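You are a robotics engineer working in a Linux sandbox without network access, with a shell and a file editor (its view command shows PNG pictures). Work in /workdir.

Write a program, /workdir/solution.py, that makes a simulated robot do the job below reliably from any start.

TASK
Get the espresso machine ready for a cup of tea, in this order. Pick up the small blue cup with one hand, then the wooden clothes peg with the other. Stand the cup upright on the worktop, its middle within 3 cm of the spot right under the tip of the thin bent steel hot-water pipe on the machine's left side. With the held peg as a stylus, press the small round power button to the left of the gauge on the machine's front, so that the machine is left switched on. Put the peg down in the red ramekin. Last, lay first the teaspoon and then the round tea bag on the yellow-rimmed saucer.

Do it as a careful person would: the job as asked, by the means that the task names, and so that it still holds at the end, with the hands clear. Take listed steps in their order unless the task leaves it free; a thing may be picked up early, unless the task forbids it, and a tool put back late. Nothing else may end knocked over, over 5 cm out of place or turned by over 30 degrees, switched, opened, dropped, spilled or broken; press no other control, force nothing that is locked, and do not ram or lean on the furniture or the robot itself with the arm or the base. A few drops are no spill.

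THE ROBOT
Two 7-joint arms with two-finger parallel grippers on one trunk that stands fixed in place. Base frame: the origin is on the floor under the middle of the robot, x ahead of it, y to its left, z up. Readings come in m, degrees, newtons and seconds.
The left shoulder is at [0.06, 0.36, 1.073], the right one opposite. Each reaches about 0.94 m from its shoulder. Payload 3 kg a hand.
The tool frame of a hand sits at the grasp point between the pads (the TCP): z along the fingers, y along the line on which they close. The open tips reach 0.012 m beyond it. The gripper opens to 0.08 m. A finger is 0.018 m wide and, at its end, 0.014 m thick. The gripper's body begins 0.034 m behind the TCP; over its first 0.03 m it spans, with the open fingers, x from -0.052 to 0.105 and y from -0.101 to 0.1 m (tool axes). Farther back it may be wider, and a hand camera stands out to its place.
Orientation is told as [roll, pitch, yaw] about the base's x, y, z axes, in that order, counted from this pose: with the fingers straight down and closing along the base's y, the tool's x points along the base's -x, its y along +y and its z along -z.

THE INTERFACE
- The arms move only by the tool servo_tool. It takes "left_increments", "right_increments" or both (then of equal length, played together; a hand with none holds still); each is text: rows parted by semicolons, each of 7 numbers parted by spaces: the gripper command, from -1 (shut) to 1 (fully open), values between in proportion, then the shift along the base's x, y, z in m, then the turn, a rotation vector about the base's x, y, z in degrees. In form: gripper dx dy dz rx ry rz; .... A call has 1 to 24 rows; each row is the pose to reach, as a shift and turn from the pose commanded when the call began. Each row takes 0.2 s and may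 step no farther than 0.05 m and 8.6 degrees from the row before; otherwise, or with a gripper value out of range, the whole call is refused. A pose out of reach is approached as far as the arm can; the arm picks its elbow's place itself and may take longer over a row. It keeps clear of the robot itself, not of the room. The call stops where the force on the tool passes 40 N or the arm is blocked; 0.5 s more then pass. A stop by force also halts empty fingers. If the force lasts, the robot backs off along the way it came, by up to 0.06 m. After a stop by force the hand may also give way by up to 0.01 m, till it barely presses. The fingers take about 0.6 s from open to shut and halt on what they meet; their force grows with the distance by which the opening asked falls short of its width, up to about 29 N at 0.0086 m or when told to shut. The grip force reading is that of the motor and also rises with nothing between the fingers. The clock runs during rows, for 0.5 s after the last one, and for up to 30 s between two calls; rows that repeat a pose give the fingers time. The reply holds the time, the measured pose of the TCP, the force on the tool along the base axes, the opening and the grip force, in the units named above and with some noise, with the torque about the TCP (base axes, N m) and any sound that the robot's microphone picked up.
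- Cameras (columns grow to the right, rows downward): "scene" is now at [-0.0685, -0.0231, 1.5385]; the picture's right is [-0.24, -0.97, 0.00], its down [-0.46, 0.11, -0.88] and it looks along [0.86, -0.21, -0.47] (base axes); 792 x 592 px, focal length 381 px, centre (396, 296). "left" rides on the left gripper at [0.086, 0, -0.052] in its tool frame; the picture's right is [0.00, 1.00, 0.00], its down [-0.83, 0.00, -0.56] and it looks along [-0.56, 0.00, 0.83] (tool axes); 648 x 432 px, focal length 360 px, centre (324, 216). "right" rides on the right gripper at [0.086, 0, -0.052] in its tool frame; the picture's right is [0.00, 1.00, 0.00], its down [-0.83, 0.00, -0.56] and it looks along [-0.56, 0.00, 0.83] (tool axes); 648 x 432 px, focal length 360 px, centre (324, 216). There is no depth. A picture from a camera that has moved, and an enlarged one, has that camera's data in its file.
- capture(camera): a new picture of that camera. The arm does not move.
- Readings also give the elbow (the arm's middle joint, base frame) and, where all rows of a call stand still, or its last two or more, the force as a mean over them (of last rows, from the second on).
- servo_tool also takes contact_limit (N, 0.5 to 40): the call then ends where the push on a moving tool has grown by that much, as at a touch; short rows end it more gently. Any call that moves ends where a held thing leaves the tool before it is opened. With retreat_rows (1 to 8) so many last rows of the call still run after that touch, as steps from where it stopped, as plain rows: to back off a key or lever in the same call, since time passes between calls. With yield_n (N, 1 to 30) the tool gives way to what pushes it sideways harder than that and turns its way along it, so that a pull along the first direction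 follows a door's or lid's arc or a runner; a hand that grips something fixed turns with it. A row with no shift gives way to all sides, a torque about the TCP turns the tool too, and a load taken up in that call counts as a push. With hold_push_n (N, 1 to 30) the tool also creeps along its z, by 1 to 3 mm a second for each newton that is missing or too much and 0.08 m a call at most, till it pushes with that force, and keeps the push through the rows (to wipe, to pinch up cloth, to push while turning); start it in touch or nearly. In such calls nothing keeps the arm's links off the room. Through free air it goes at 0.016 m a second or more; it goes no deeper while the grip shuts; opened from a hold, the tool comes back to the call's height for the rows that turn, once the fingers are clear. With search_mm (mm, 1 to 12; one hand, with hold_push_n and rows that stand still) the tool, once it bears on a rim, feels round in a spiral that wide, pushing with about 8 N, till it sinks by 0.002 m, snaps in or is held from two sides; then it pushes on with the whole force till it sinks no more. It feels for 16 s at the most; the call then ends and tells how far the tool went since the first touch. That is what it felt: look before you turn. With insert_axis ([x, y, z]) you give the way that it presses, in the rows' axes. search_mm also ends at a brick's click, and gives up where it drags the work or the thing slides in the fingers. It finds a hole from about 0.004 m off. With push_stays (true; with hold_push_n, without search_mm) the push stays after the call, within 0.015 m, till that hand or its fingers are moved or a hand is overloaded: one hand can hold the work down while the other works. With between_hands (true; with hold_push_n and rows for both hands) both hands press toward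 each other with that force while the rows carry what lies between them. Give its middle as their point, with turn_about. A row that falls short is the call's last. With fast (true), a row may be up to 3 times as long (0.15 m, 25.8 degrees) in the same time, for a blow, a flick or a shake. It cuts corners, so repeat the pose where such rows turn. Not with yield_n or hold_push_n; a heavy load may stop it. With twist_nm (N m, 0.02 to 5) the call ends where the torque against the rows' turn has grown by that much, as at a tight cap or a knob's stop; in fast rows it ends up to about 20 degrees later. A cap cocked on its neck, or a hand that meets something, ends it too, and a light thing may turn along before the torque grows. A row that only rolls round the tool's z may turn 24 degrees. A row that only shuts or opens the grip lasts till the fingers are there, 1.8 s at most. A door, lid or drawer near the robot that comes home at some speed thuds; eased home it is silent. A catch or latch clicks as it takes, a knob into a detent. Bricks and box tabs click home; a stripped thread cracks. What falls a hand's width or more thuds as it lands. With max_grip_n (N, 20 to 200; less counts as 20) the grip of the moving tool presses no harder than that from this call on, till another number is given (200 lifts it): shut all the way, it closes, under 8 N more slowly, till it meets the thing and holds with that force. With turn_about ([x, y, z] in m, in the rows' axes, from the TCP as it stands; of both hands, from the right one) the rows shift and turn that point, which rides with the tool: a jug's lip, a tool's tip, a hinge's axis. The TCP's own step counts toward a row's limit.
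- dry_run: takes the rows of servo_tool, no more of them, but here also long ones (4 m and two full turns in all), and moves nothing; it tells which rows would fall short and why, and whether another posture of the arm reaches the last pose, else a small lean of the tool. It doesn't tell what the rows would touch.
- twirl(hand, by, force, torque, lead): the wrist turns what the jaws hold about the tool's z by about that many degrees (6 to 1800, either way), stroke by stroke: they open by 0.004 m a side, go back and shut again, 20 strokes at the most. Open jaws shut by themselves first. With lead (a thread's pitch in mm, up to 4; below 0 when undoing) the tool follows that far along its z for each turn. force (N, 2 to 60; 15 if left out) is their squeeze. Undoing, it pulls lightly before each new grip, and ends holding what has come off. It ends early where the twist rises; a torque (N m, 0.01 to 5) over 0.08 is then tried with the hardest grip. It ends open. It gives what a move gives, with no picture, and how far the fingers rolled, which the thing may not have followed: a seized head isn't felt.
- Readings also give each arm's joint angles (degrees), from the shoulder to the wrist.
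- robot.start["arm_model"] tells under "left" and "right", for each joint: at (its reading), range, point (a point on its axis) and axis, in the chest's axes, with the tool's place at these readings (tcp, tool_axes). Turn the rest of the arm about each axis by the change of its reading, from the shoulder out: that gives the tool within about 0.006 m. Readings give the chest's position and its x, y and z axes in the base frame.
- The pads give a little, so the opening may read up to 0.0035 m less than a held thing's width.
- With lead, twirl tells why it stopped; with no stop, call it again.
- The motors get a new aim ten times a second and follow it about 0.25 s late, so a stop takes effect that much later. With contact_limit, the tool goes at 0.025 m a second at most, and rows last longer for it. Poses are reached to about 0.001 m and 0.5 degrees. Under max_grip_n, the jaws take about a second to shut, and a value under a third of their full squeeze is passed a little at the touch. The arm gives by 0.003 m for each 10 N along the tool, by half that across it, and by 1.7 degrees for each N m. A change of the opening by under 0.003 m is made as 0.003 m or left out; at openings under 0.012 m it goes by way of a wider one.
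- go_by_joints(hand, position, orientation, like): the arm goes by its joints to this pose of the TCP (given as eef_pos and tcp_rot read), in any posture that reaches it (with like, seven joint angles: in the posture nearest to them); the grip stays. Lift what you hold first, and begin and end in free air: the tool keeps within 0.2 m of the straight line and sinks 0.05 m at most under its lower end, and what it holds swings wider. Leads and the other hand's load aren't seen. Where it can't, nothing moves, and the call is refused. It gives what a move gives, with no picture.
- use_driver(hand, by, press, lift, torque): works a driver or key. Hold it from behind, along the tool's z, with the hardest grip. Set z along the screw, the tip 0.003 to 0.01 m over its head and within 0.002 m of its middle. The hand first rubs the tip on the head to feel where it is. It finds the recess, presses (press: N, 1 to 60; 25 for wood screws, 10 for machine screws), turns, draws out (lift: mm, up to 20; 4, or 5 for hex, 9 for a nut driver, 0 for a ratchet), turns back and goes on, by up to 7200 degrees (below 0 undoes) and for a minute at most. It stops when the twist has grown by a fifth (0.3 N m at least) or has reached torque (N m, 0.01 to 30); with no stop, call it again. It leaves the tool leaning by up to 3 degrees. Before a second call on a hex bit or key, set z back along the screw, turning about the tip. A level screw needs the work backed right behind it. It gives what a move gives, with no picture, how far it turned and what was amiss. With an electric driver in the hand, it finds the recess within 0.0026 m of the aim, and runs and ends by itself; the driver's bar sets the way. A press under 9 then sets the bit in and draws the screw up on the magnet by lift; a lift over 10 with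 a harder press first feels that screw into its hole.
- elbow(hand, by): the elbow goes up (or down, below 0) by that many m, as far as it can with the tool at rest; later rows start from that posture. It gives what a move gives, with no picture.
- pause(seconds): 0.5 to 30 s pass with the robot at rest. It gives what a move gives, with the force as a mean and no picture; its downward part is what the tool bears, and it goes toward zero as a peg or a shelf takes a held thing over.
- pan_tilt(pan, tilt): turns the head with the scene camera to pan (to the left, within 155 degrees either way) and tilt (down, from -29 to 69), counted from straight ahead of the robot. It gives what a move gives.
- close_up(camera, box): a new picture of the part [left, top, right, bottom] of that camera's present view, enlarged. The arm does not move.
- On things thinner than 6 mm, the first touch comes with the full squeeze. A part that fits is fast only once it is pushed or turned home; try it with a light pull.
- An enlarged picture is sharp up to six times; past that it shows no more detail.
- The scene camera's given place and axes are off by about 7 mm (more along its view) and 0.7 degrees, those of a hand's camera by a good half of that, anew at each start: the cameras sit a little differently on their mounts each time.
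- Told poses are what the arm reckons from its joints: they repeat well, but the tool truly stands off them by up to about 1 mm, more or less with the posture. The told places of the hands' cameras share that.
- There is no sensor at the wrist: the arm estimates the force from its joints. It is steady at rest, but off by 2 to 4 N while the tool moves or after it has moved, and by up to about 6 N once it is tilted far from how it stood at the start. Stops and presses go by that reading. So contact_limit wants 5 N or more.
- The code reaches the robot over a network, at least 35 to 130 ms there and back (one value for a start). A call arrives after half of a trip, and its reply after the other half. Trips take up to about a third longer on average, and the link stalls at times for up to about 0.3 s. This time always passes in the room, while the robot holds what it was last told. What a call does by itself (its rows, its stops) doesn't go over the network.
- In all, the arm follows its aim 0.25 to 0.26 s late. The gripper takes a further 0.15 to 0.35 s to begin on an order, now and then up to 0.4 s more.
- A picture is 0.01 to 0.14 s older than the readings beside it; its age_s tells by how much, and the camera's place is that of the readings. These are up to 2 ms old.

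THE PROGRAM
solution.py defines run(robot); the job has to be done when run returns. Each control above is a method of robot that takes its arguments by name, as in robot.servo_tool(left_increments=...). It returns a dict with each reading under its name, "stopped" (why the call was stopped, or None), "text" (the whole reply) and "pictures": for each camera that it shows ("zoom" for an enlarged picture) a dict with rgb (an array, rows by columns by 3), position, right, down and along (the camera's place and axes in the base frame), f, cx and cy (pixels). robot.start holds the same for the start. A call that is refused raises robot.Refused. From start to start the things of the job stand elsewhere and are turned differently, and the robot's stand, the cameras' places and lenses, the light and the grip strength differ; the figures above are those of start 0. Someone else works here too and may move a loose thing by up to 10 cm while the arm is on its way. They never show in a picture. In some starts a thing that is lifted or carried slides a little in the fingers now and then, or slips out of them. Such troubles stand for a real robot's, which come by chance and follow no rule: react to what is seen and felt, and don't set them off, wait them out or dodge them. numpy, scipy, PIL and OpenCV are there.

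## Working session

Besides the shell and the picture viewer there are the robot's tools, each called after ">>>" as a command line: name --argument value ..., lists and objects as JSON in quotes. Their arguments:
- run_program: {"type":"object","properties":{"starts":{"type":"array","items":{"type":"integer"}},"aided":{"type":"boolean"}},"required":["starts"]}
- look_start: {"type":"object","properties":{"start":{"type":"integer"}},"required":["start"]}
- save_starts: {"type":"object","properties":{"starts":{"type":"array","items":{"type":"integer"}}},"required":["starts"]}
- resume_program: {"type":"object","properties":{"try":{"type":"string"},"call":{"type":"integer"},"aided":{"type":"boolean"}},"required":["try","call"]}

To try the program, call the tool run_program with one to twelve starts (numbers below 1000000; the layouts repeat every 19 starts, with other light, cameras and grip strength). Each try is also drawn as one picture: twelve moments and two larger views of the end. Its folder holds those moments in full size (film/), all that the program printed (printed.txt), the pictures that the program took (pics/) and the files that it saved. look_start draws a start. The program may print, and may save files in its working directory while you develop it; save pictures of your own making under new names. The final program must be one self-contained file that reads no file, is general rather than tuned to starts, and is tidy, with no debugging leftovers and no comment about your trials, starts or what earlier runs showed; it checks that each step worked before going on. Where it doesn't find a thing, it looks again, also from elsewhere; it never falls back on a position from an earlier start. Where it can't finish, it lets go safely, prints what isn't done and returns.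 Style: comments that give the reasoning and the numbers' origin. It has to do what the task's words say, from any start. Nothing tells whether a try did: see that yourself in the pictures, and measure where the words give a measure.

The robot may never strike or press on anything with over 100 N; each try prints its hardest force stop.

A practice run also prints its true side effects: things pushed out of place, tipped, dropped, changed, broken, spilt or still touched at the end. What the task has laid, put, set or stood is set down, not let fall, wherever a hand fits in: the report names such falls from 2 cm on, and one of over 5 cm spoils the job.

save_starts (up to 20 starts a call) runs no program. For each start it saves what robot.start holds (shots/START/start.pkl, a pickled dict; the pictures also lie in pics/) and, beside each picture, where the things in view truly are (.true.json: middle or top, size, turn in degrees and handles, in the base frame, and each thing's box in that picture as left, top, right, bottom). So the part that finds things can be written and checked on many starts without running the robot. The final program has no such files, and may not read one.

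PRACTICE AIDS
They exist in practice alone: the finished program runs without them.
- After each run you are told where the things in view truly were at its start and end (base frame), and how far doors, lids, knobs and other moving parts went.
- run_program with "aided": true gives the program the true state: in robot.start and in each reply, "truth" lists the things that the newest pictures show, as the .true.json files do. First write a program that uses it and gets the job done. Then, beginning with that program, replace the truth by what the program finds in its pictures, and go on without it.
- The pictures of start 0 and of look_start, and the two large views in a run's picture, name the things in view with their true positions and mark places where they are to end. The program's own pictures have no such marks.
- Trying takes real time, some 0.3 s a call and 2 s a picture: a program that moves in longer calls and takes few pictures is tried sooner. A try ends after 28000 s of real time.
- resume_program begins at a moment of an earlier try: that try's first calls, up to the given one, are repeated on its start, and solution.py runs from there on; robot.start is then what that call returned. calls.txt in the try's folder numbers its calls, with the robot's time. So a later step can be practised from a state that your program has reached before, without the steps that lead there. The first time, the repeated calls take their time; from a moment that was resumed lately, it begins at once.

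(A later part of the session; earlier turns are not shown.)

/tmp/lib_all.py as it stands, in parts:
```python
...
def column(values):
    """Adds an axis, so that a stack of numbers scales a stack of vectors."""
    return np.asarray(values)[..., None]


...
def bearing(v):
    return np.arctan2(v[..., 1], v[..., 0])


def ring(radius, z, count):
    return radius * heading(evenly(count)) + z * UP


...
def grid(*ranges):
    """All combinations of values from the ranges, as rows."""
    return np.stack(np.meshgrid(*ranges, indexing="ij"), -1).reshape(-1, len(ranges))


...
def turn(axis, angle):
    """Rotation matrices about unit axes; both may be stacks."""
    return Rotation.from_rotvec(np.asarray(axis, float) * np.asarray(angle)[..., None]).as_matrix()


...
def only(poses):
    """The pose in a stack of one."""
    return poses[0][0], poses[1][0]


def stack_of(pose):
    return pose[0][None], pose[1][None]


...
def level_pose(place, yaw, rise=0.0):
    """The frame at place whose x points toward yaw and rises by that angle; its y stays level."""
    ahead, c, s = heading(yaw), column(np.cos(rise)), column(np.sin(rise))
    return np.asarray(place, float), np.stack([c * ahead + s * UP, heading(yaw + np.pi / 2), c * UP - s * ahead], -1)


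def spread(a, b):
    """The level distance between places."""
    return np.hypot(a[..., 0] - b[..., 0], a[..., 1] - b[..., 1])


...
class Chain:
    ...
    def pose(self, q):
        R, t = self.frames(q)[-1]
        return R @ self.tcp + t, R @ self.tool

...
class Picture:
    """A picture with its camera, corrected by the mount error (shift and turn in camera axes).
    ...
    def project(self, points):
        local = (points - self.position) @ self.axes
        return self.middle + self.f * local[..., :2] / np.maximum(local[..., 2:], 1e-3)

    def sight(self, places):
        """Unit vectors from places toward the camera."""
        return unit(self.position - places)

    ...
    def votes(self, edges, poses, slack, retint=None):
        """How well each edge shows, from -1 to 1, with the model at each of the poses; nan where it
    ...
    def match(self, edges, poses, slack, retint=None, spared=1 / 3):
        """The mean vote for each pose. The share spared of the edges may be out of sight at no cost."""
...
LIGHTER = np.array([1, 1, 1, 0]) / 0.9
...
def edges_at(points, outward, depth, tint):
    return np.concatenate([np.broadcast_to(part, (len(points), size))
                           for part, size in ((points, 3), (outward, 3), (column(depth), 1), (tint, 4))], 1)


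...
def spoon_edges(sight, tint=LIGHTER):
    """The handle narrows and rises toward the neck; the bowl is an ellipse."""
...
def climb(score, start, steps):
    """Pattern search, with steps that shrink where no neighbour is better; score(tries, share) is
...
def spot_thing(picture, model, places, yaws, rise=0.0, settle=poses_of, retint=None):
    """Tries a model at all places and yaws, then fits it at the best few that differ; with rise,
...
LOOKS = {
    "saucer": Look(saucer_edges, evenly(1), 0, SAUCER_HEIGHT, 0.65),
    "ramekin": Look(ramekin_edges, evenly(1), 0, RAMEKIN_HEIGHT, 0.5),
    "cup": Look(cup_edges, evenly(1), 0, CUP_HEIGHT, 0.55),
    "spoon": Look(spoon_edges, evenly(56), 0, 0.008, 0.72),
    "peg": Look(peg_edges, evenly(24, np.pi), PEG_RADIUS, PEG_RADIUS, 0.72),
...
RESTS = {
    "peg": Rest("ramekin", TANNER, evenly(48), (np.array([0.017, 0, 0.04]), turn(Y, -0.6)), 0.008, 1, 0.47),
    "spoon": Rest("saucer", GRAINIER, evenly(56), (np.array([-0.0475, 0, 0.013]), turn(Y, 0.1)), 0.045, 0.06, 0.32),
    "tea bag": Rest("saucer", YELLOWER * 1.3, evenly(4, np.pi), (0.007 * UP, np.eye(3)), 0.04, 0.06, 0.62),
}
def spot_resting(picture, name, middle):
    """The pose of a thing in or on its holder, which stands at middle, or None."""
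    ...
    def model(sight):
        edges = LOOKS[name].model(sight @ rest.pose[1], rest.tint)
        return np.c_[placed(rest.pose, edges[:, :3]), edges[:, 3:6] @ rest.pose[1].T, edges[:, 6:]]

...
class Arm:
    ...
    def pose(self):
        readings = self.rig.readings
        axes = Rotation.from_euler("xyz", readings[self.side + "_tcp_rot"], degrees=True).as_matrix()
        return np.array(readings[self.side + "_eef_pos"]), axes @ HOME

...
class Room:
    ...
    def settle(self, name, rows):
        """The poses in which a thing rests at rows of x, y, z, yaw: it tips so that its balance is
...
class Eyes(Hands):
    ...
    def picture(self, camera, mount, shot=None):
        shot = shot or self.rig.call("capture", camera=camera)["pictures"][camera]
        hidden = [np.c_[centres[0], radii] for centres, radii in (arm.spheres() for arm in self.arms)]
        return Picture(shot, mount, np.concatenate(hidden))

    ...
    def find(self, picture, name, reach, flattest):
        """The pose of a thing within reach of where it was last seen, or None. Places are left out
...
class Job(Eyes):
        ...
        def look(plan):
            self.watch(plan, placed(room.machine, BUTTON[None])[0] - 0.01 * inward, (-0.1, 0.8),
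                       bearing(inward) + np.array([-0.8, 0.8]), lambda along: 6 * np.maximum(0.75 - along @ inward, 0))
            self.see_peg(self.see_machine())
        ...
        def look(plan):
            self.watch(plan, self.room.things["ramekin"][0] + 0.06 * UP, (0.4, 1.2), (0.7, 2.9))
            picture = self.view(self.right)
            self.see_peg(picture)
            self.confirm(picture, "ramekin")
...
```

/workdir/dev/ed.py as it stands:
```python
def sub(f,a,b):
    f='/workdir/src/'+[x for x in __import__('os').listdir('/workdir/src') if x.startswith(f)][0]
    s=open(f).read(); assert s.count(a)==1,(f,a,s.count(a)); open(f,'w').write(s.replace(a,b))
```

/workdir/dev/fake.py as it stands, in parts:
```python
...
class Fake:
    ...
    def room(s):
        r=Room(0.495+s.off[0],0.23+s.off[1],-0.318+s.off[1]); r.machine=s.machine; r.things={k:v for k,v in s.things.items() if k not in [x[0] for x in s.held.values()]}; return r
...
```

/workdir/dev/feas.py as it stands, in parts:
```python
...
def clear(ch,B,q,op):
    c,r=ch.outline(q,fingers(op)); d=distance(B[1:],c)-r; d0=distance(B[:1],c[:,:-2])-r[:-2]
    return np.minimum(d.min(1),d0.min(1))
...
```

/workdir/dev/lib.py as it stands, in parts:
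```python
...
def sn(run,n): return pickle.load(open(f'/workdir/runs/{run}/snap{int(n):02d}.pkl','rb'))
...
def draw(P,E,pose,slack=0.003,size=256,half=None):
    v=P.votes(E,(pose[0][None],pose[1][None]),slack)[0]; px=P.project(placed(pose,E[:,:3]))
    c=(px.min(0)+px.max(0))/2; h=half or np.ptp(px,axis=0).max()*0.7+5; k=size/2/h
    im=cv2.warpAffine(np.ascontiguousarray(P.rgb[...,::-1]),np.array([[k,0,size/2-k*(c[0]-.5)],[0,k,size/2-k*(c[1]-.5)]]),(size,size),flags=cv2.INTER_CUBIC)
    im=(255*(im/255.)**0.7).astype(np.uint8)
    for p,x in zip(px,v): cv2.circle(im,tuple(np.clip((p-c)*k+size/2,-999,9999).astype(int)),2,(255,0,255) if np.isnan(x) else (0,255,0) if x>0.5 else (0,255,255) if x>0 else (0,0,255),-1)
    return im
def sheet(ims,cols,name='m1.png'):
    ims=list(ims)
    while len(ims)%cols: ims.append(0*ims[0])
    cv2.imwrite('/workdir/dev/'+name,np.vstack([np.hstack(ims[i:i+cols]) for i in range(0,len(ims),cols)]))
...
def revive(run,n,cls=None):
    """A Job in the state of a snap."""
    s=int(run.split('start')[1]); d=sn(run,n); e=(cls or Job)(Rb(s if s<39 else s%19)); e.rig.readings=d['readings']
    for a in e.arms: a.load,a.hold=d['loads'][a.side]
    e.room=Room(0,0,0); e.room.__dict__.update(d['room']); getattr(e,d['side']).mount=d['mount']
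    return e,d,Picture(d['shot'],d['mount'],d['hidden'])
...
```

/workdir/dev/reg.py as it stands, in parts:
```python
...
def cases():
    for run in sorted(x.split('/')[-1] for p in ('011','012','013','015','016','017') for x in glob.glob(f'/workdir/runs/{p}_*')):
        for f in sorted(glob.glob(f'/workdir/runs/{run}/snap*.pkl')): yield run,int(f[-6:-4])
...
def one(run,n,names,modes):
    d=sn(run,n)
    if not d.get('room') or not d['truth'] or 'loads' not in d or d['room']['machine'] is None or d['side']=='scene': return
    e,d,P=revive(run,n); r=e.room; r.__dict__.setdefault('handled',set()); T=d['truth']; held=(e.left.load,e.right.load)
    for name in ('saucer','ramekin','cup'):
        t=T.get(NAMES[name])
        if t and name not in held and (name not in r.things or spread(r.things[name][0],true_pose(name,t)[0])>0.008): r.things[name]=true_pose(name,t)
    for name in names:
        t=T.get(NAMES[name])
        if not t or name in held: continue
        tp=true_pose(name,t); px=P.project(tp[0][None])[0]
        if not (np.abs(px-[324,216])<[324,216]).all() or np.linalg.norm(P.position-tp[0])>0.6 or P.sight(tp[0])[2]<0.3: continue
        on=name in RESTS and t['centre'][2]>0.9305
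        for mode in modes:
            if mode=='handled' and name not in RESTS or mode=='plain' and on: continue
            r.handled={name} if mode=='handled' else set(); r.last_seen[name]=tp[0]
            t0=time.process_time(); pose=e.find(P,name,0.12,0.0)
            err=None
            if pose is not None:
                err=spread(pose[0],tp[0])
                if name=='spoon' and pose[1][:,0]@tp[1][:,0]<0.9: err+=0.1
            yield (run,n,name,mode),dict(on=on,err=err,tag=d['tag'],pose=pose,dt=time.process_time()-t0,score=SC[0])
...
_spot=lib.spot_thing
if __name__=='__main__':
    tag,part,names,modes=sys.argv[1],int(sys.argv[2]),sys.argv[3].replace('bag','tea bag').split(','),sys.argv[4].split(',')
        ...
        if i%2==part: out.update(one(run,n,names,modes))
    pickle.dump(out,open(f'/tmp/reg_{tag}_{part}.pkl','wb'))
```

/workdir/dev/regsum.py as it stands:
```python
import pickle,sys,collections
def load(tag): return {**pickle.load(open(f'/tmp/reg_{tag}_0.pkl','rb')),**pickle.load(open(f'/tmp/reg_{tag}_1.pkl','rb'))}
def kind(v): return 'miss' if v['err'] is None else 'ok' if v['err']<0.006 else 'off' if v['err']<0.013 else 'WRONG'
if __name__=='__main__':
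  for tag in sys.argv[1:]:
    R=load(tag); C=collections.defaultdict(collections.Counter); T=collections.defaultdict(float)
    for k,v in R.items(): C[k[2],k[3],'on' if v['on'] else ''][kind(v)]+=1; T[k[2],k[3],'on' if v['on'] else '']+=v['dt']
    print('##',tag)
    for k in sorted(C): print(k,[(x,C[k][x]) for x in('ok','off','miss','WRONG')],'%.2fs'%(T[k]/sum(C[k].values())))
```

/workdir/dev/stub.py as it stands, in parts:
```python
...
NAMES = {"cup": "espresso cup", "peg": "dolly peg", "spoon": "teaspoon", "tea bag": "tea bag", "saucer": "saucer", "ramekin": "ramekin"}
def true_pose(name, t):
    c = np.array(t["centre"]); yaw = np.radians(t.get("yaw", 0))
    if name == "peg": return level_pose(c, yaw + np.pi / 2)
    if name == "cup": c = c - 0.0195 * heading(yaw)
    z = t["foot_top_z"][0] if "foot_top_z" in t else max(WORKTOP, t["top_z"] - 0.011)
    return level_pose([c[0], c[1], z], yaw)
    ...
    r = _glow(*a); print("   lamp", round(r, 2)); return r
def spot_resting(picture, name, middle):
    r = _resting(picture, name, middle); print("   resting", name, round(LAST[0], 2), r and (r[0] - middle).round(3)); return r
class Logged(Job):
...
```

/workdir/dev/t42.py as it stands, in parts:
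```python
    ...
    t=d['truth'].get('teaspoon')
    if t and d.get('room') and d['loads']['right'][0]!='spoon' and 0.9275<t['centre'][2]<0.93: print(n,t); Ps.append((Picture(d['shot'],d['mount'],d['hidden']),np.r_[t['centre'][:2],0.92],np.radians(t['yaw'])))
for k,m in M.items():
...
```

View /workdir/dev/m2.png

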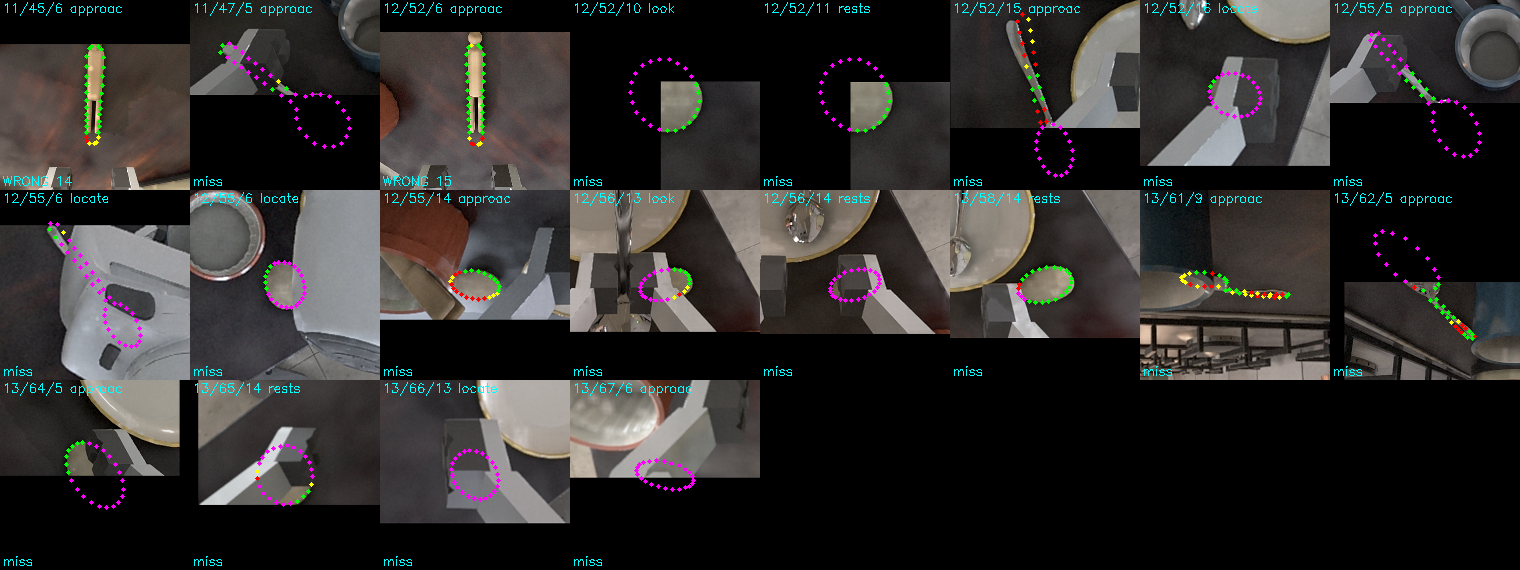

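View /workdir/dev/m1.png

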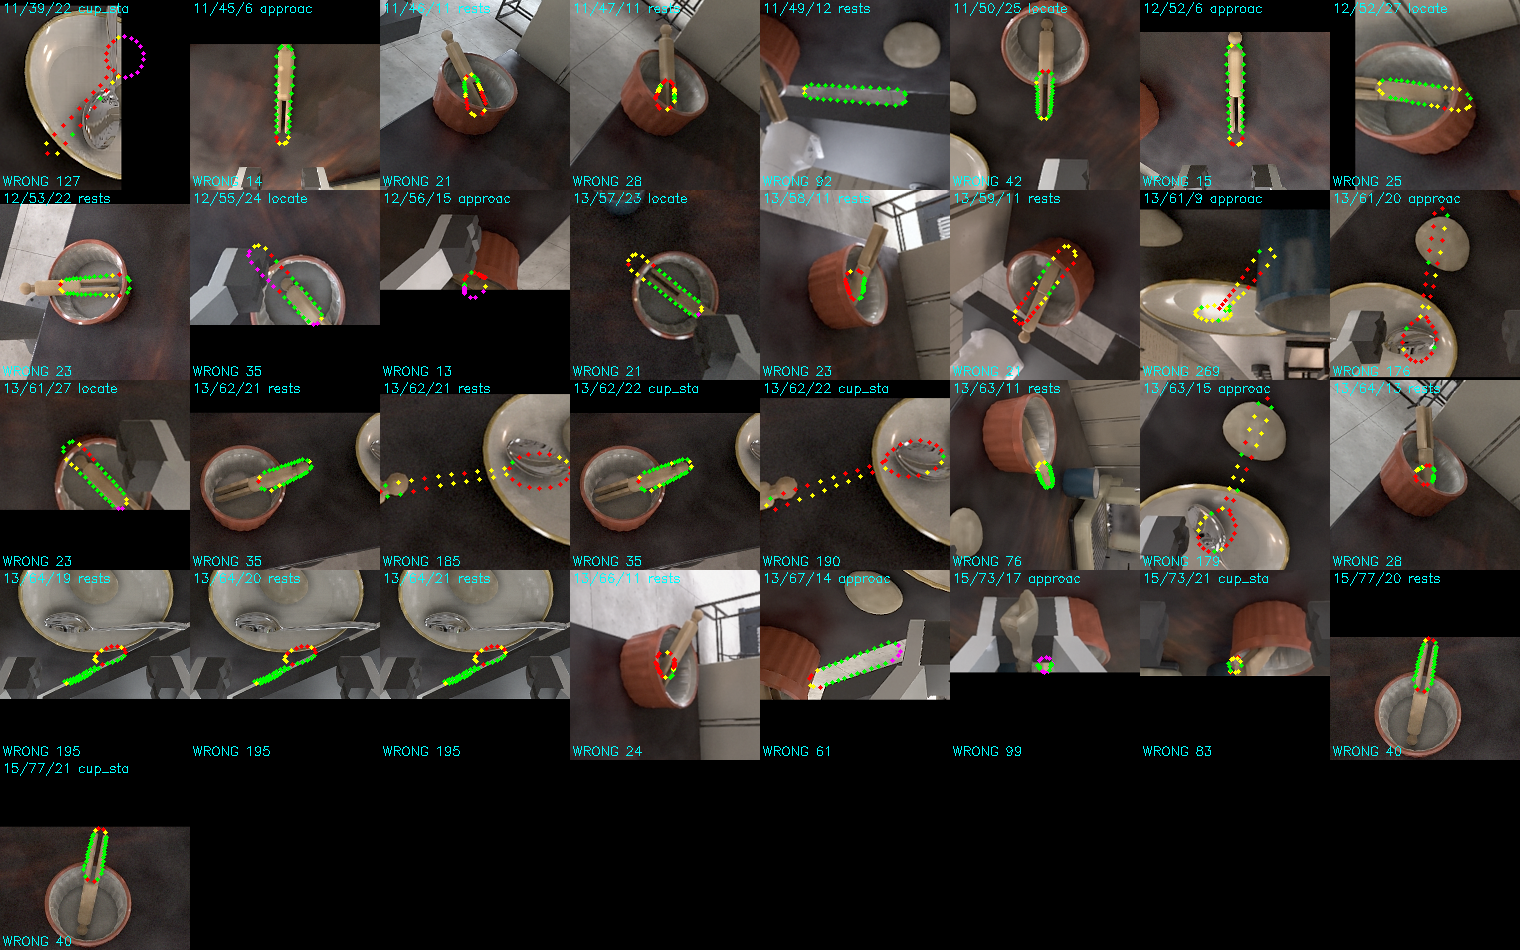

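```bash
cd /workdir; cp /tmp/src_v4/p2* src/; python3 - <<'P'
import sys; sys.path.insert(0,'dev')
from ed import sub
sub('p2','''        """The mean vote for each pose. Up to a third of the edges may be out of sight at no cost."""''','''        """The mean vote for each pose. Edges out of sight count half against it: less than wrong
        ones, but a pose must not gain by hiding them."""''')
sub('p2','''            seen = np.isfinite(votes)
            scores.append(np.where(seen, votes, 0).sum(1) / np.maximum(seen.sum(1), 2 * len(edges) / 3))''','''            scores.append(np.nansum(votes, 1) / (len(edges) - np.isnan(votes).sum(1) / 2))''')
sub('p3',''' it narrows as the fit does.
    Poses are ranked with no edges spared, or one that hides its wrong part would beat the true one."""
''',''' it narrows as the fit does."""
''')
sub('p3','np.insert(places[rows], 3, yaw, 1)), 0.005, retint, 0)','np.insert(places[rows], 3, yaw, 1)), 0.005, retint)')
sub('p3','''    found = [(0.0, 0.0, None)]
''','''    found = [(0.0, None)]
''')
sub('p3','''        best, rank = climb(lambda rows, share: picture.match(edges, settle(rows), 0.002 + 0.002 * share, retint, 0),
                           np.r_[places[i], yaws[k]], [0.003, 0.003, rise, 0.05 * (len(yaws) > 1)])
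        poses = settle(best[None])
        found.append((rank, picture.match(edges, poses, 0.002, retint)[0], only(poses)))
    return max(found, key=lambda each: each[0])[1:]
''','''        best, score = climb(lambda rows, share: picture.match(edges, settle(rows), 0.002 + 0.002 * share, retint),
                            np.r_[places[i], yaws[k]], [0.003, 0.003, rise, 0.05 * (len(yaws) > 1)])
        found.append((score, only(settle(best[None]))))
    return max(found, key=lambda each: each[0])
''')
sub('p3','''    """The handle narrows and rises toward the neck; the bowl is an ellipse."""''','''    """The handle narrows and rises toward the neck; the bowl is an ellipse. Upside down, it looks
    0.003 m smaller, as its rim mirrors the worktop, so that edge is taken twice as broad."""''')
sub('p3','bowl * [0.0225, 0.0145, 0], bowl, 0.008, tint)])','bowl * [0.021, 0.013, 0], 2 * bowl, 0.004, tint)])')
P
diff /tmp/src_v4/p3* src/p3*; cat > dev/reg2.py <<'P'
# all raw scores: reg2.py tag part names modes
from reg import *
import reg
LOG=[]
def spot(*a,**k): r=_spot(*a,**k); LOG.append(('spot',r)); return r
_spot=lib.spot_thing; lib.spot_thing=spot
_match=Picture.match
def resting(P,name,middle):
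    rest=RESTS[name]; RESTS[name]=rest._replace(least=-1); last=[]
    def m(s,*a,**k): r=_match(s,*a,**k); last[:]=[r[0]]; return r
    Picture.match=m; pose=spot_resting(P,name,middle); Picture.match=_match; RESTS[name]=rest
    return (last[0],pose) if pose else (0,None)
if __name__=='__main__':
    tag,part,names,modes=sys.argv[1],int(sys.argv[2]),sys.argv[3].replace('bag','tea bag').split(','),sys.argv[4].split(',')
    out={}; seen=set()
    for n in LOOKS: LOOKS[n]=LOOKS[n]._replace(least=-1)
    for i,(run,n) in enumerate(cases()):
        if i%2!=part: continue
        d=sn(run,n)
        if not d.get('room') or not d['truth'] or 'loads' not in d or d['room']['machine'] is None or d['side']=='scene': continue
        if n>1 and np.allclose(sn(run,n-1)['shot']['position'],d['shot']['position'],atol=0.001): continue
        e,d,P=revive(run,n); r=e.room; r.__dict__.setdefault('handled',set()); T=d['truth']; held=(e.left.load,e.right.load)
        for name in ('saucer','ramekin','cup'):
            t=T.get(NAMES[name])
            if t and name not in held and (name not in r.things or spread(r.things[name][0],true_pose(name,t)[0])>0.008): r.things[name]=true_pose(name,t)
        for name in names:
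            t=T.get(NAMES[name])
            if not t or name in held: continue
            tp=true_pose(name,t); px=P.project(tp[0][None])[0]
            if not (np.abs(px-[324,216])<[324,216]).all() or np.linalg.norm(P.position-tp[0])>0.6 or P.sight(tp[0])[2]<0.3: continue
            on=name in RESTS and t['centre'][2]>0.9305
            def err(pose): return None if pose is None else spread(pose[0],tp[0])+0.1*(name=='spoon' and pose[1][:,0]@tp[1][:,0]<0.9)
            vis=np.isfinite(P.votes(LOOKS[name].model(P.sight(tp[0])@tp[1]),stack_of(tp),0.002)).mean()
            for mode in modes:
                if mode=='handled' and name not in RESTS or mode=='plain' and on: continue
                r.handled={name} if mode=='handled' else set(); r.last_seen[name]=tp[0]; LOG.clear(); e.find(P,name,0.12,0.0); sc,pose=LOG[0][1]
                v=dict(on=on,err=err(pose),tag=d['tag'],pose=pose,score=sc,vis=vis,front=r.front,steep=P.sight(tp[0])[2])
                if mode=='handled' and RESTS[name].holder in r.things:
                    rs,rp=resting(P,name,r.things[RESTS[name].holder][0]); v.update(rs=rs,rpose=rp,rerr=err(rp))
                out[run,n,name,mode]=v
    pickle.dump(out,open(f'/tmp/reg_{tag}_{part}.pkl','wb'))
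P
cd dev; export OMP_NUM_THREADS=1 OPENBLAS_NUM_THREADS=1; (python3 reg2.py c 0 saucer,ramekin,cup,spoon,peg,bag plain,handled & (sleep 1; python3 reg2.py c 1 saucer,ramekin,cup,spoon,peg,bag plain,handled); wait)
```

```text
61,62c61,62
<     """Light against the worktop, with a yellow band 0.004 m wide."""
<     return np.r_[edges_at(ring(SAUCER_RADIUS, 0.015, 32), ring(1, 0, 32), 0.01, LIGHTER),
---
>     """Its rim is a band 0.004 m wide: lighter than the worktop, and yellower than hob, floor and saucer."""
>     return np.r_[edges_at(ring(SAUCER_RADIUS, 0.015, 32), ring(1, 0, 32), 0.002, LIGHTER + YELLOWER),
79c79,80
<     """The handle narrows and rises toward the neck; the bowl is an ellipse."""
---
>     """The handle narrows and rises toward the neck; the bowl is an ellipse. Upside down, it looks
>     0.003 m smaller, as its rim mirrors the worktop, so that edge is taken twice as broad."""
86c87
<                            edges_at([0.0475, 0, 0.008] + bowl * [0.0225, 0.0145, 0], bowl, 0.008, tint)])
---
>                            edges_at([0.0475, 0, 0.008] + bowl * [0.021, 0.013, 0], 2 * bowl, 0.004, tint)])
175,176c176,177
<     """Fits the hold on the peg to a picture from the side, for slips of up to the pads' width.
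<     The hold stays as it was where less than a third of the peg's outline shows."""
---
>     """Fits the hold on the peg to a picture from the side, for slips of up to the pads' width and
>     swivels of up to 50 degrees. The hold stays as it was where less than a third of the outline shows."""
183c184
<     tries = grid(np.arange(-6, 7) * 0.003, np.arange(-6, 7) * 0.003, np.arange(-12, 13) * 0.05)
---
>     tries = grid(np.arange(-6, 7) * 0.003, np.arange(-6, 7) * 0.003, np.arange(-17, 18) * 0.05)
```

```bash
cd /workdir/dev; cat > s1.py <<'P'
import numpy as np,sys
from regsum import load
R=load(sys.argv[1]); np.set_printoptions(precision=2,suppress=True,linewidth=200)
for name in ('saucer','ramekin','cup','spoon','peg','tea bag'):
  for mode in ('plain','handled'):
    V=[(k,v) for k,v in R.items() if k[2]==name and k[3]==mode and not v['on']]
    if not V: continue
    t=[v['score'] for k,v in V if v['err'] is not None and v['err']<0.013 and v['vis']>0.75]
    f=sorted([(round(float(v['score']),2),round(1000*v['err']),k[0][1:3]+'/'+k[0][9:],k[1]) for k,v in V if v['err'] is not None and v['err']>=0.013])[::-1]
    print(name,mode,len(t),'true',np.percentile(t,[0,2,5,10,50]),'err',np.percentile([1000*v['err'] for k,v in V if v['err'] is not None and v['err']<0.013 and v['score']>0.7],[50,90,100]),'false',f[:4])
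for name in ('spoon','peg','tea bag'):
    V=[(k,v) for k,v in R.items() if k[2]==name and k[3]=='handled' and 'rs' in v]
    print('##',name)
    print(' not on: resting score',sorted([(round(float(v['rs']),2),round(float(v['score']),2)) for k,v in V if not v['on']])[::-1][:8])
    print(' on: terrain wrong',sorted([(round(float(v['score']),2),round(1000*v['err']),round(float(v['rs']),2),round(float(v['pose'][0][0]-v['front']),3)) for k,v in V if v['on'] and v['err'] and v['err']>0.013])[::-1][:22])
    G=[v for k,v in V if v['on'] and v['steep']>0.7 and v['vis']>0.85]
    print(' on, good views',len(G),'resting',np.percentile([v['rs'] for v in G],[0,5,25,50]),'rerr',np.percentile([1000*(v['rerr'] or 1) for v in G],[50,75,90,100]),'terrain',np.percentile([v['score'] for v in G],[0,5,25,50]),'err',np.percentile([1000*(v['err'] or 1) for v in G],[50,75,90,100]))
P
python3 s1.py c
```

```text
saucer plain 108 true [0.41 0.86 0.87 0.87 0.93] err [1.33 2.31 3.58] false []
ramekin plain 102 true [0.57 0.59 0.61 0.68 0.82] err [1.6  2.99 5.56] false [(0.21, 54, '13/64', 17), (0.2, 59, '11/47', 15), (0.18, 38, '13/58', 4), (0.18, 34, '13/63', 4)]
cup plain 109 true [0.49 0.73 0.76 0.77 0.92] err [1.46 3.03 7.79] false [(0.46, 119, '13/57', 21), (0.36, 82, '15/73', 18), (0.35, 97, '15/73', 16), (0.27, 92, '13/65', 4)]
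spoon plain 57 true [0.85 0.88 0.89 0.91 0.99] err [2.06 4.92 8.34] false [(0.51, 166, '13/61', 9), (0.44, 190, '12/55', 5), (0.44, 159, '11/47', 5), (0.39, 213, '12/55', 6)]
spoon handled 57 true [0.85 0.87 0.89 0.92 0.99] err [2.09 6.   9.74] false [(0.44, 159, '11/47', 5), (0.43, 209, '12/55', 5), (0.4, 166, '13/61', 9), (0.32, 219, '12/55', 6)]
peg plain 40 true [0.77 0.8  0.82 0.85 0.9 ] err [1.82 3.48 6.19] false []
peg handled 40 true [0.77 0.8  0.82 0.85 0.9 ] err [1.82 3.48 6.19] false []
tea bag plain 101 true [0.51 0.87 0.88 0.95 1.  ] err [1.21 2.19 4.36] false [(0.56, 87, '12/52', 16), (0.41, 83, '13/65', 14), (0.37, 51, '13/67', 6), (0.35, 43, '13/66', 13)]
tea bag handled 101 true [0.51 0.87 0.88 0.95 1.  ] err [1.21 2.19 4.36] false [(0.55, 87, '12/52', 16), (0.47, 77, '13/67', 6), (0.41, 83, '13/65', 14), (0.35, 43, '13/66', 13)]
## spoon
 not on: resting score [(0.65, 0.4), (0.27, 0.99), (0.23, 1.0), (0.23, 0.7), (0.19, 0.99), (0.11, 0.72), (0.1, 1.0), (0.09, 1.0)]
 on: terrain wrong [(0.86, 16, 0.0, 0.172), (0.67, 106, 0.63, 0.063), (0.62, 108, 0.49, 0.109), (0.62, 105, 0.63, 0.111), (0.62, 105, 0.56, 0.11), (0.62, 102, 0.61, 0.12), (0.61, 145, 0.52, 0.022), (0.6, 22, 0.69, 0.088), (0.59, 140, 0.41, 0.032), (0.59, 105, 0.49, 0.116), (0.59, 103, 0.59, 0.104), (0.58, 102, 0.51, 0.105), (0.58, 16, 0.57, 0.065), (0.57, 118, 0.6, 0.087), (0.57, 101, 0.53, 0.08), (0.55, 169, 0.49, 0.064), (0.55, 115, 0.23, 0.172), (0.54, 182, 0.32, 0.053), (0.54, 125, 0.23, 0.017), (0.54, 103, 0.58, 0.075), (0.54, 101, 0.4, 0.079), (0.53, 102, 0.62, 0.114)]
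 on, good views 77 resting [0.   0.   0.52 0.6 ] rerr [   2.85    4.85  142.05 1000.  ] terrain [0.48 0.54 0.6  0.65] err [  3.07   9.21 104.67 180.78]
## peg
 not on: resting score [(0.34, 0.92), (0.29, 0.93), (0.29, 0.86), (0.27, 0.93), (0.25, 0.92), (0.22, 0.92), (0.22, 0.81), (0.1, 0.93)]
 on: terrain wrong [(0.77, 64, 0.31, -0.001), (0.75, 31, 0.8, 0.077), (0.74, 41, 0.79, 0.143), (0.73, 40, 0.79, 0.123), (0.71, 23, 0.82, 0.062), (0.67, 22, 0.56, 0.089), (0.65, 99, 0.0, 0.211), (0.64, 14, 0.75, 0.067), (0.63, 21, 0.74, 0.132), (0.62, 25, 0.61, 0.095), (0.57, 79, 0.52, 0.217), (0.57, 20, 0.65, 0.085), (0.54, 108, 0.55, 0.109), (0.54, 17, 0.74, 0.13), (0.52, 97, 0.12, 0.091), (0.51, 83, 0.0, -0.002), (0.5, 16, 0.0, 0.125), (0.49, 89, 0.0, 0.073), (0.49, 86, 0.26, 0.091), (0.49, 17, 0.49, 0.057), (0.47, 99, 0.0, 0.121), (0.46, 91, 0.3, 0.154)]
 on, good views 47 resting [0.   0.7  0.75 0.77] rerr [   3.12    4.28    5.43 1000.  ] terrain [0.51 0.55 0.6  0.63] err [ 3.46  4.86 16.93 40.98]
## tea bag
 not on: resting score [(0.41, 0.84), (0.4, 1.0), (0.37, 1.0), (0.36, 1.0), (0.36, 1.0), (0.35, 1.0), (0.33, 0.88), (0.32, 0.99)]
 on: terrain wrong []
 on, good views 24 resting [0.89 0.89 0.92 0.93] rerr [0.92 1.15 1.58 2.14] terrain [0.87 0.87 0.91 0.92] err [1.   1.28 1.64 2.26]
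```

```bash
cd /workdir; python3 - <<'P'
import sys; sys.path.insert(0,'dev')
from ed import sub
sub('p8','''        if score > look.least:
            return pose
        holder = uneven and room.things.get(RESTS[name].holder)       # on which it shows less clearly
        pose = holder and spot_resting(picture, name, holder[0])
        return only(room.settle(name, np.r_[pose[0], bearing(pose[1][:, 0])][None])) if pose else None
''','''        # Right at the worktop's edge, a strip of floor can look like a peg.
        if score < look.least or pose[0][0] < room.front + 0.005:
            score, pose = 0, None
        holder = uneven and room.things.get(RESTS[name].holder)
        resting = holder and spot_resting(picture, name, holder[0], score)
        return only(room.settle(name, np.r_[resting[0], bearing(resting[1][:, 0])][None])) if resting else pose
''')
sub('p3','''def spot_resting(picture, name, middle):
    """The pose of a thing in or on its holder, which stands at middle, or None."""''','''def spot_resting(picture, name, middle, rival=0.0):
    """The pose of a thing in or on its holder, which stands at middle, or None. It has to show
    better there than the rival score that it got elsewhere."""''')
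sub('p3','if score > rest.least else None','if score > max(rest.least, rival) else None')
P
sed -i 's/def spot_resting(picture, name, middle):/def spot_resting(picture, name, middle, *a):/; s/r = _resting(picture, name, middle);/r = _resting(picture, name, middle, *a);/' dev/stub.py
cd dev; python3 r77.py | cut -c1-150; cat > s2.py <<'P'
from lib import *
from regsum import load
R=load(sys.argv[1]); ims=[]
for k,v in sorted(R.items()):
    if k[3]=='handled' and 'rs' in v and v['on'] and v['steep']>0.7 and v['vis']>0.85 and (v['rs']<RESTS[k[2]].least+0.12 or v['rerr']>0.013):
        e,d,P=revive(k[0],k[1]); tp=true_pose(k[2],d['truth'][NAMES[k[2]]]); pose=v['rpose'] or tp
        E=LOOKS[k[2]].model(P.sight(pose[0])@pose[1],RESTS[k[2]].tint); h=P.f*0.1/np.linalg.norm(P.position-tp[0])
        im=draw(P,E,pose,0.002,250,h); cv2.putText(im,f"{k[0][1:3]}/{k[0].split('start')[1]}/{k[1]} {v['tag'][:7]} {v['rs']:.2f} {v['score']:.2f}",(2,12),0,0.42,(255,255,0),1); ims.append(im)
print(len(ims)); sheet(ims[:24],6)
P
python3 s2.py c
```

```text
0.4970000000000001 0.229 -0.31999999999999984 [ 0.8583 -0.0485  1.203 ]
{'saucer': array([ 0.5897, -0.2297,  0.92  ]), 'ramekin': array([0.5706, 0.0194, 0.92  ]), 'cup': array([ 0.6804, -0.1103,  0.92  ]), 'spoon': array([
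119 {'tea bag', 'saucer', 'spoon'} (array([ 0.7114, -0.2605,  0.92  ]), np.float64(22.8), np.float64(0.0)) [ 0.5897 -0.2297  0.92  ] [] [ 0.0001 -0.00
124 {'spoon'} (array([ 0.7113, -0.2609,  0.92  ]), np.float64(23.2), np.float64(0.0)) [ 0.5897 -0.2297  0.92  ] [] [ 0. -0.  0.]
128 {'spoon'} (array([ 0.7106, -0.2613,  0.92  ]), np.float64(23.4), np.float64(0.0)) [ 0.5897 -0.2297  0.92  ] [] [ 0. -0.  0.]
132 {'spoon'} (array([ 0.7113, -0.2607,  0.92  ]), np.float64(23.4), np.float64(0.0)) [ 0.5897 -0.2297  0.92  ] [] [ 0. -0.  0.]
135 {'spoon'} (array([ 0.7076, -0.2636,  0.92  ]), np.float64(24.5), np.float64(0.0)) [ 0.5897 -0.2297  0.92  ] [] [ 0. -0.  0.]
138 {'spoon'} (array([ 0.7093, -0.263 ,  0.92  ]), np.float64(25.0), np.float64(0.0)) [ 0.5897 -0.2297  0.92  ] [] [ 0. -0.  0.]
141 {'spoon'} (array([ 0.7111, -0.2613,  0.92  ]), np.float64(23.6), np.float64(0.0)) [ 0.5897 -0.2297  0.92  ] [] [ 0. -0.  0.]
145 {'spoon'} (array([ 0.7094, -0.2621,  0.92  ]), np.float64(24.3), np.float64(0.0)) [ 0.5897 -0.2297  0.92  ] [] [ 0. -0.  0.]
148 {'spoon'} (array([ 0.7111, -0.2613,  0.92  ]), np.float64(23.6), np.float64(0.0)) [ 0.5897 -0.2297  0.92  ] [] [ 0. -0.  0.]
153 {'saucer', 'spoon'} (array([ 0.709 , -0.2618,  0.92  ]), np.float64(24.3), np.float64(0.0)) [ 0.5897 -0.2297  0.92  ] [] [ 0. -0.  0.]
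157 {'spoon'} (array([ 0.7109, -0.2611,  0.92  ]), np.float64(24.1), np.float64(0.0)) [ 0.5897 -0.2297  0.92  ] [] [ 0. -0.  0.]
18
```

View /workdir/dev/m1.png

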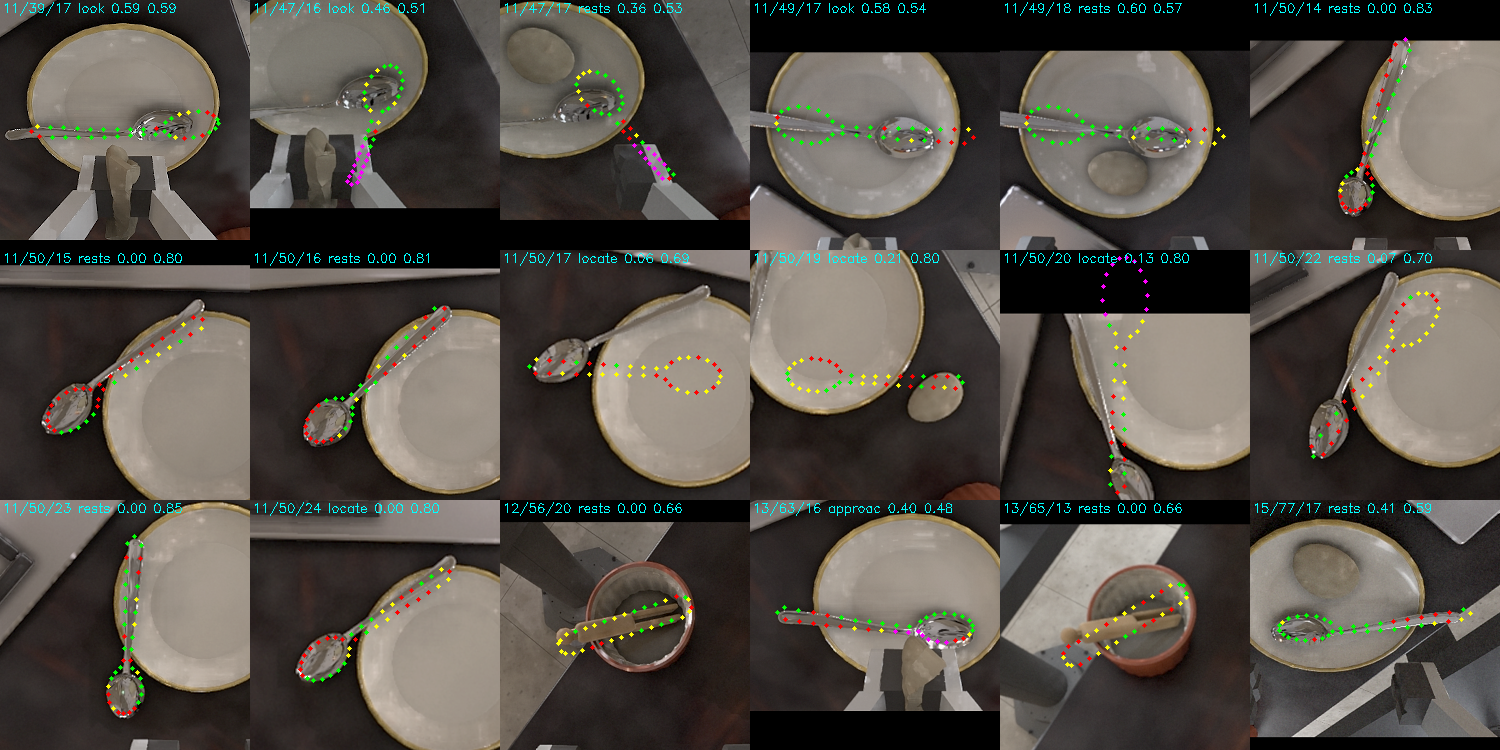

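```bash
cd /workdir/dev; grep -A3 "snap 20 " ../runs/012_start56/log.txt | cut -c1-160; grep -A3 "snap 13 " ../runs/013_start65/log.txt | cut -c1-160; cat > t43.py <<'P'
from lib import *
import lib
_s=lib.spot_thing
def s(*a,**k): r=_s(*a,**k); print('  spot',round(r[0],2),r[1] and (r[1][0]-C,np.degrees(bearing(r[1][1][:,0])).round())); return r
lib.spot_thing=s
for run,n in (('012_start56',20),('013_start65',13)):
    e,d,P=revive(run,n); C=e.room.things['ramekin'][0]; t=d['truth']; print(C,t['ramekin']['centre'],t['dolly peg'])
    print(spot_resting(P,'peg',C))
P
python3 t43.py
```

```text
 snap 20 call 103 t 181.9 right ['rests', 'deliver']
   glance ('ramekin',) sau* 0.20 - | ram 0.63 0mm | cup* 0.29 - 0.1s
   resting peg 0.67 0.033
 snap 21 call 105 t 184.0 right ['rests', 'deliver']
 snap 13 call 81 t 151.3 right ['rests', 'deliver']
   glance ('ramekin',) ram 0.77 1mm | cup* 0.25 - | tea 0.68 - | tea* 0.69 - 0.4s
   resting peg 0.78 None
 snap 14 call 83 t 153.6 right ['rests', 'deliver']
[ 0.5852 -0.0192  0.92  ] [0.585, -0.018, 0.943] {'name': 'dolly peg', 'centre': [0.577, -0.03, 0.959], 'size': [0.014, 0.102, 0.012], 'yaw': 144.0, 'tilt': 33, 'foot_top_z': [0.926, 0.992]}
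  spot 0.67 (array([-0.0244, -0.0212,  0.    ]), np.float64(36.0))
None
[0.5275 0.1595 0.92  ] [0.526, 0.163, 0.943] {'name': 'dolly peg', 'centre': [0.519, 0.15, 0.959], 'size': [0.014, 0.102, 0.012], 'yaw': 152.0, 'tilt': 33, 'foot_top_z': [0.926, 0.992]}
  spot 0.78 (array([-0.0276, -0.0178,  0.    ]), np.float64(19.0))
None
```

```bash
cd /workdir; python3 - <<'P'
import sys; sys.path.insert(0,'dev')
from ed import sub
sub('p3','''        return np.where(out < 0, tints, np.where(out < 0.015, np.nan, beyond))
    places = middle + grid(np.arange(-12, 13) * 0.004, np.arange(-12, 13) * 0.004, [0])
    pose = spot_thing(picture, model, places[spread(places, middle) <= rest.reach], rest.yaws, retint=retint)[1]
    if pose is None or spread(pose[0], middle) > rest.reach + 0.008:
        return None
''','''        return np.where(out < 0, tints, np.where(out < 0.015, np.nan, beyond))

    def settle(rows):
        """Keeps the fit from sliding out of the holder."""
        over = np.maximum(spread(rows, middle) / rest.reach, 1)
        return level_pose(middle + (rows[:, :3] - middle) / column(over), rows[:, 3])
    places = middle + grid(np.arange(-12, 13) * 0.004, np.arange(-12, 13) * 0.004, [0])
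    pose = spot_thing(picture, model, places[spread(places, middle) <= rest.reach], rest.yaws, 0, settle, retint)[1]
    if pose is None:
        return None
''')
sub('p3','turn(Y, -0.6)), 0.008, 1, 0.47)','turn(Y, -0.6)), 0.012, 1, 0.47)')
sub('p3','turn(Y, 0.1)), 0.045, 0.06, 0.32)','turn(Y, 0.1)), 0.048, 0.06, 0.32)')
sub('p3','np.eye(3)), 0.04, 0.06, 0.62)','np.eye(3)), 0.045, 0.06, 0.62)')
P
cat > dev/t44.py <<'P'
from reg2 import *
import os
if not os.path.exists('/tmp/c44.pkl'):
    C=[]
    for run,n in cases():
        d=sn(run,n)
        if not d.get('room') or not d['truth'] or 'loads' not in d or d['side']=='scene': continue
        if n>1 and np.allclose(sn(run,n-1)['shot']['position'],d['shot']['position'],atol=0.001): continue
        P=Picture(d['shot'],d['mount'],d['hidden']); T=d['truth']
        for name,rest in RESTS.items():
            h=T.get(rest.holder); t=T.get(NAMES[name])
            if not h or rest.holder not in d['room']['things'] or name in (d['loads']['left'][0],d['loads']['right'][0]): continue
            c=d['room']['things'][rest.holder][0]
            if spread(c,np.array(h['centre']))>0.006 or not (np.abs(P.project(c[None])[0]-[324,216])<[280,190]).all() or P.sight(c)[2]<0.5 or np.linalg.norm(P.position-c)>0.5: continue
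            on=bool(t) and spread(np.array(t['centre']),c)<0.05
            C.append((run,n,name,on,c,t,d['tag']))
    pickle.dump(C,open('/tmp/c44.pkl','wb'))
C=pickle.load(open('/tmp/c44.pkl','rb'))
def mk(size,wide):
    def m(sight,tint=LIGHTER):
        E=spoon_edges(sight,tint); bowl=np.delete(ring(1,0,18),9,0)
        return np.r_[E[:22],edges_at([0.0475,0,0.008]+bowl*[*size,0],wide*bowl,0.008/wide,tint)]
    return m
def test(name,label=''):
    T=[];F=[]
    for run,n,nm,on,c,t,tag in C:
        if nm!=name: continue
        d=sn(run,n); P=Picture(d['shot'],d['mount'],d['hidden']); sc,pose=resting(P,name,c); k=run[1:3]+'/'+run[9:]+f'/{n}'
        if on:
            tp=true_pose(name,t); T.append((round(float(sc),2),round(1000*(spread(pose[0],tp[0])+0.1*(name=='spoon' and pose[1][:,0]@tp[1][:,0]<0.9))) if pose else 999,k,tag))
        else: F.append((round(float(sc),2),k))
    R=[x for x in T if x[3]=='rests']; E=np.array([x[1] for x in T if x[0]>RESTS[name].least])
    print(name,label,len(T),len(F),'\n true(rests)',[x[:3] for x in sorted(R)[:6]],'\n false',sorted(F)[::-1][:6],'\n found',len(E),'err>13',(E>13).sum(),'>50',(E>50).sum(),[x[2] for x in T if x[1]>50 and x[0]>RESTS[name].least])
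if sys.argv[1]=='a':
    test('peg'); test('tea bag'); test('spoon','2')
else:
    for size,w in (((0.0225,0.0145),1),((0.0215,0.0135),1.5)):
        LOOKS['spoon']=LOOKS['spoon']._replace(model=mk(size,w)); test('spoon',w)
P
cd dev; export OMP_NUM_THREADS=1 OPENBLAS_NUM_THREADS=1; python3 t44.py a > /tmp/a.txt & sleep 25; python3 t44.py b; wait; cat /tmp/a.txt
```

```text
spoon 1 74 33 
 true(rests) [(0.35, 10, '12/52/22'), (0.46, 0, '13/63/17'), (0.47, 3, '11/47/17'), (0.47, 7, '13/68/18'), (0.49, 2, '12/55/22'), (0.5, 17, '11/46/17')] 
 false [(0.39, '12/55/13'), (0.32, '11/50/5'), (0.29, '13/61/8'), (0.28, '15/73/13'), (0.21, '11/50/18'), (0.2, '11/50/25')] 
 found 73 err>13 2 >50 0 []
spoon 1.5 74 33 
 true(rests) [(0.41, 2, '11/47/17'), (0.42, 3, '11/45/21'), (0.46, 6, '13/68/18'), (0.46, 9, '12/52/22'), (0.47, 7, '12/55/22'), (0.49, 1, '12/53/16')] 
 false [(0.31, '15/73/13'), (0.24, '13/61/8'), (0.22, '11/50/19'), (0.21, '11/50/15'), (0.19, '12/50/5'), (0.16, '13/62/12')] 
 found 74 err>13 4 >50 3 ['11/49/17', '11/49/18', '13/61/20']
peg  75 16 
 true(rests) [(0.54, 3, '12/55/16'), (0.67, 4, '13/65/12'), (0.72, 5, '12/55/22'), (0.72, 5, '15/73/12'), (0.73, 4, '12/55/13'), (0.73, 5, '12/50/14')] 
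 false [(0.38, '15/71/6'), (0.32, '15/73/6'), (0.3, '12/56/6'), (0.29, '12/50/6'), (0.27, '11/50/6'), (0.26, '13/67/6')] 
 found 67 err>13 2 >50 0 []
tea bag  24 83 
 true(rests) [(0.89, 0, '11/47/17'), (0.89, 0, '11/49/18'), (0.9, 1, '13/57/18'), (0.9, 1, '13/68/18'), (0.91, 1, '11/45/21'), (0.91, 1, '12/52/22')] 
 false [(0.41, '13/58/14'), (0.37, '12/51/16'), (0.36, '13/68/14'), (0.34, '11/49/15'), (0.33, '13/63/15'), (0.33, '12/50/17')] 
 found 24 err>13 0 >50 0 []
spoon 2 74 33 
 true(rests) [(0.36, 188, '11/47/17'), (0.41, 6, '15/77/17'), (0.49, 3, '13/57/18'), (0.5, 0, '13/61/22'), (0.51, 4, '11/39/18'), (0.51, 7, '12/55/22')] 
 false [(0.27, '11/50/5'), (0.23, '13/61/8'), (0.23, '12/55/13'), (0.23, '11/50/18'), (0.21, '11/50/19'), (0.19, '12/50/5')] 
 found 74 err>13 6 >50 5 ['11/47/16', '11/47/17', '11/49/17', '11/49/18', '13/63/15']
```

```bash
cd /workdir/dev; sed -i "s/^M={.*/M={'1.5':mk(size=(0.0215,0.0135),wide=1.5),'1.5b':mk(size=(0.021,0.013),wide=1.5),'cur':spoon_edges}/; s/-X\*wide/-X/; s/print(n,t); //" t42.py; python3 t42.py; sed -i 's/for size,w in .*/for size,w in (((0.021,0.013),1.5),):/' t44.py; python3 t44.py b
```

```text
1.5 [1.   0.95 0.88 0.99 0.9  0.88 0.99 0.88 0.99 0.79 0.98 1.   0.72 0.99 0.9 ] [3. 5. 9. 4. 8. 7. 5. 7. 5. 1. 5. 1. 3. 1. 2.]
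1.5b [1.   0.99 0.89 1.   0.9  0.9  1.   0.89 1.   0.79 1.   1.   0.72 0.99 0.91] [ 3.  4. 10.  4.  8.  7.  4.  6.  5.  1.  5.  1.  3.  1.  1.]
cur [1.   1.   0.87 1.   0.9  0.9  1.   0.9  1.   0.75 1.   1.   0.72 1.   0.89] [4. 4. 5. 4. 8. 6. 4. 6. 4. 6. 4. 2. 3. 2. 3.]
spoon 1.5 74 33 
 true(rests) [(0.41, 4, '11/45/21'), (0.47, 9, '12/52/22'), (0.48, 3, '13/57/18'), (0.48, 7, '12/55/22'), (0.49, 1, '13/61/22'), (0.49, 4, '11/39/18')] 
 false [(0.28, '15/73/13'), (0.26, '11/50/5'), (0.24, '13/61/8'), (0.24, '12/50/5'), (0.23, '11/50/19'), (0.17, '13/61/7')] 
 found 73 err>13 8 >50 4 ['11/47/16', '11/49/17', '11/49/18', '13/58/17']
```

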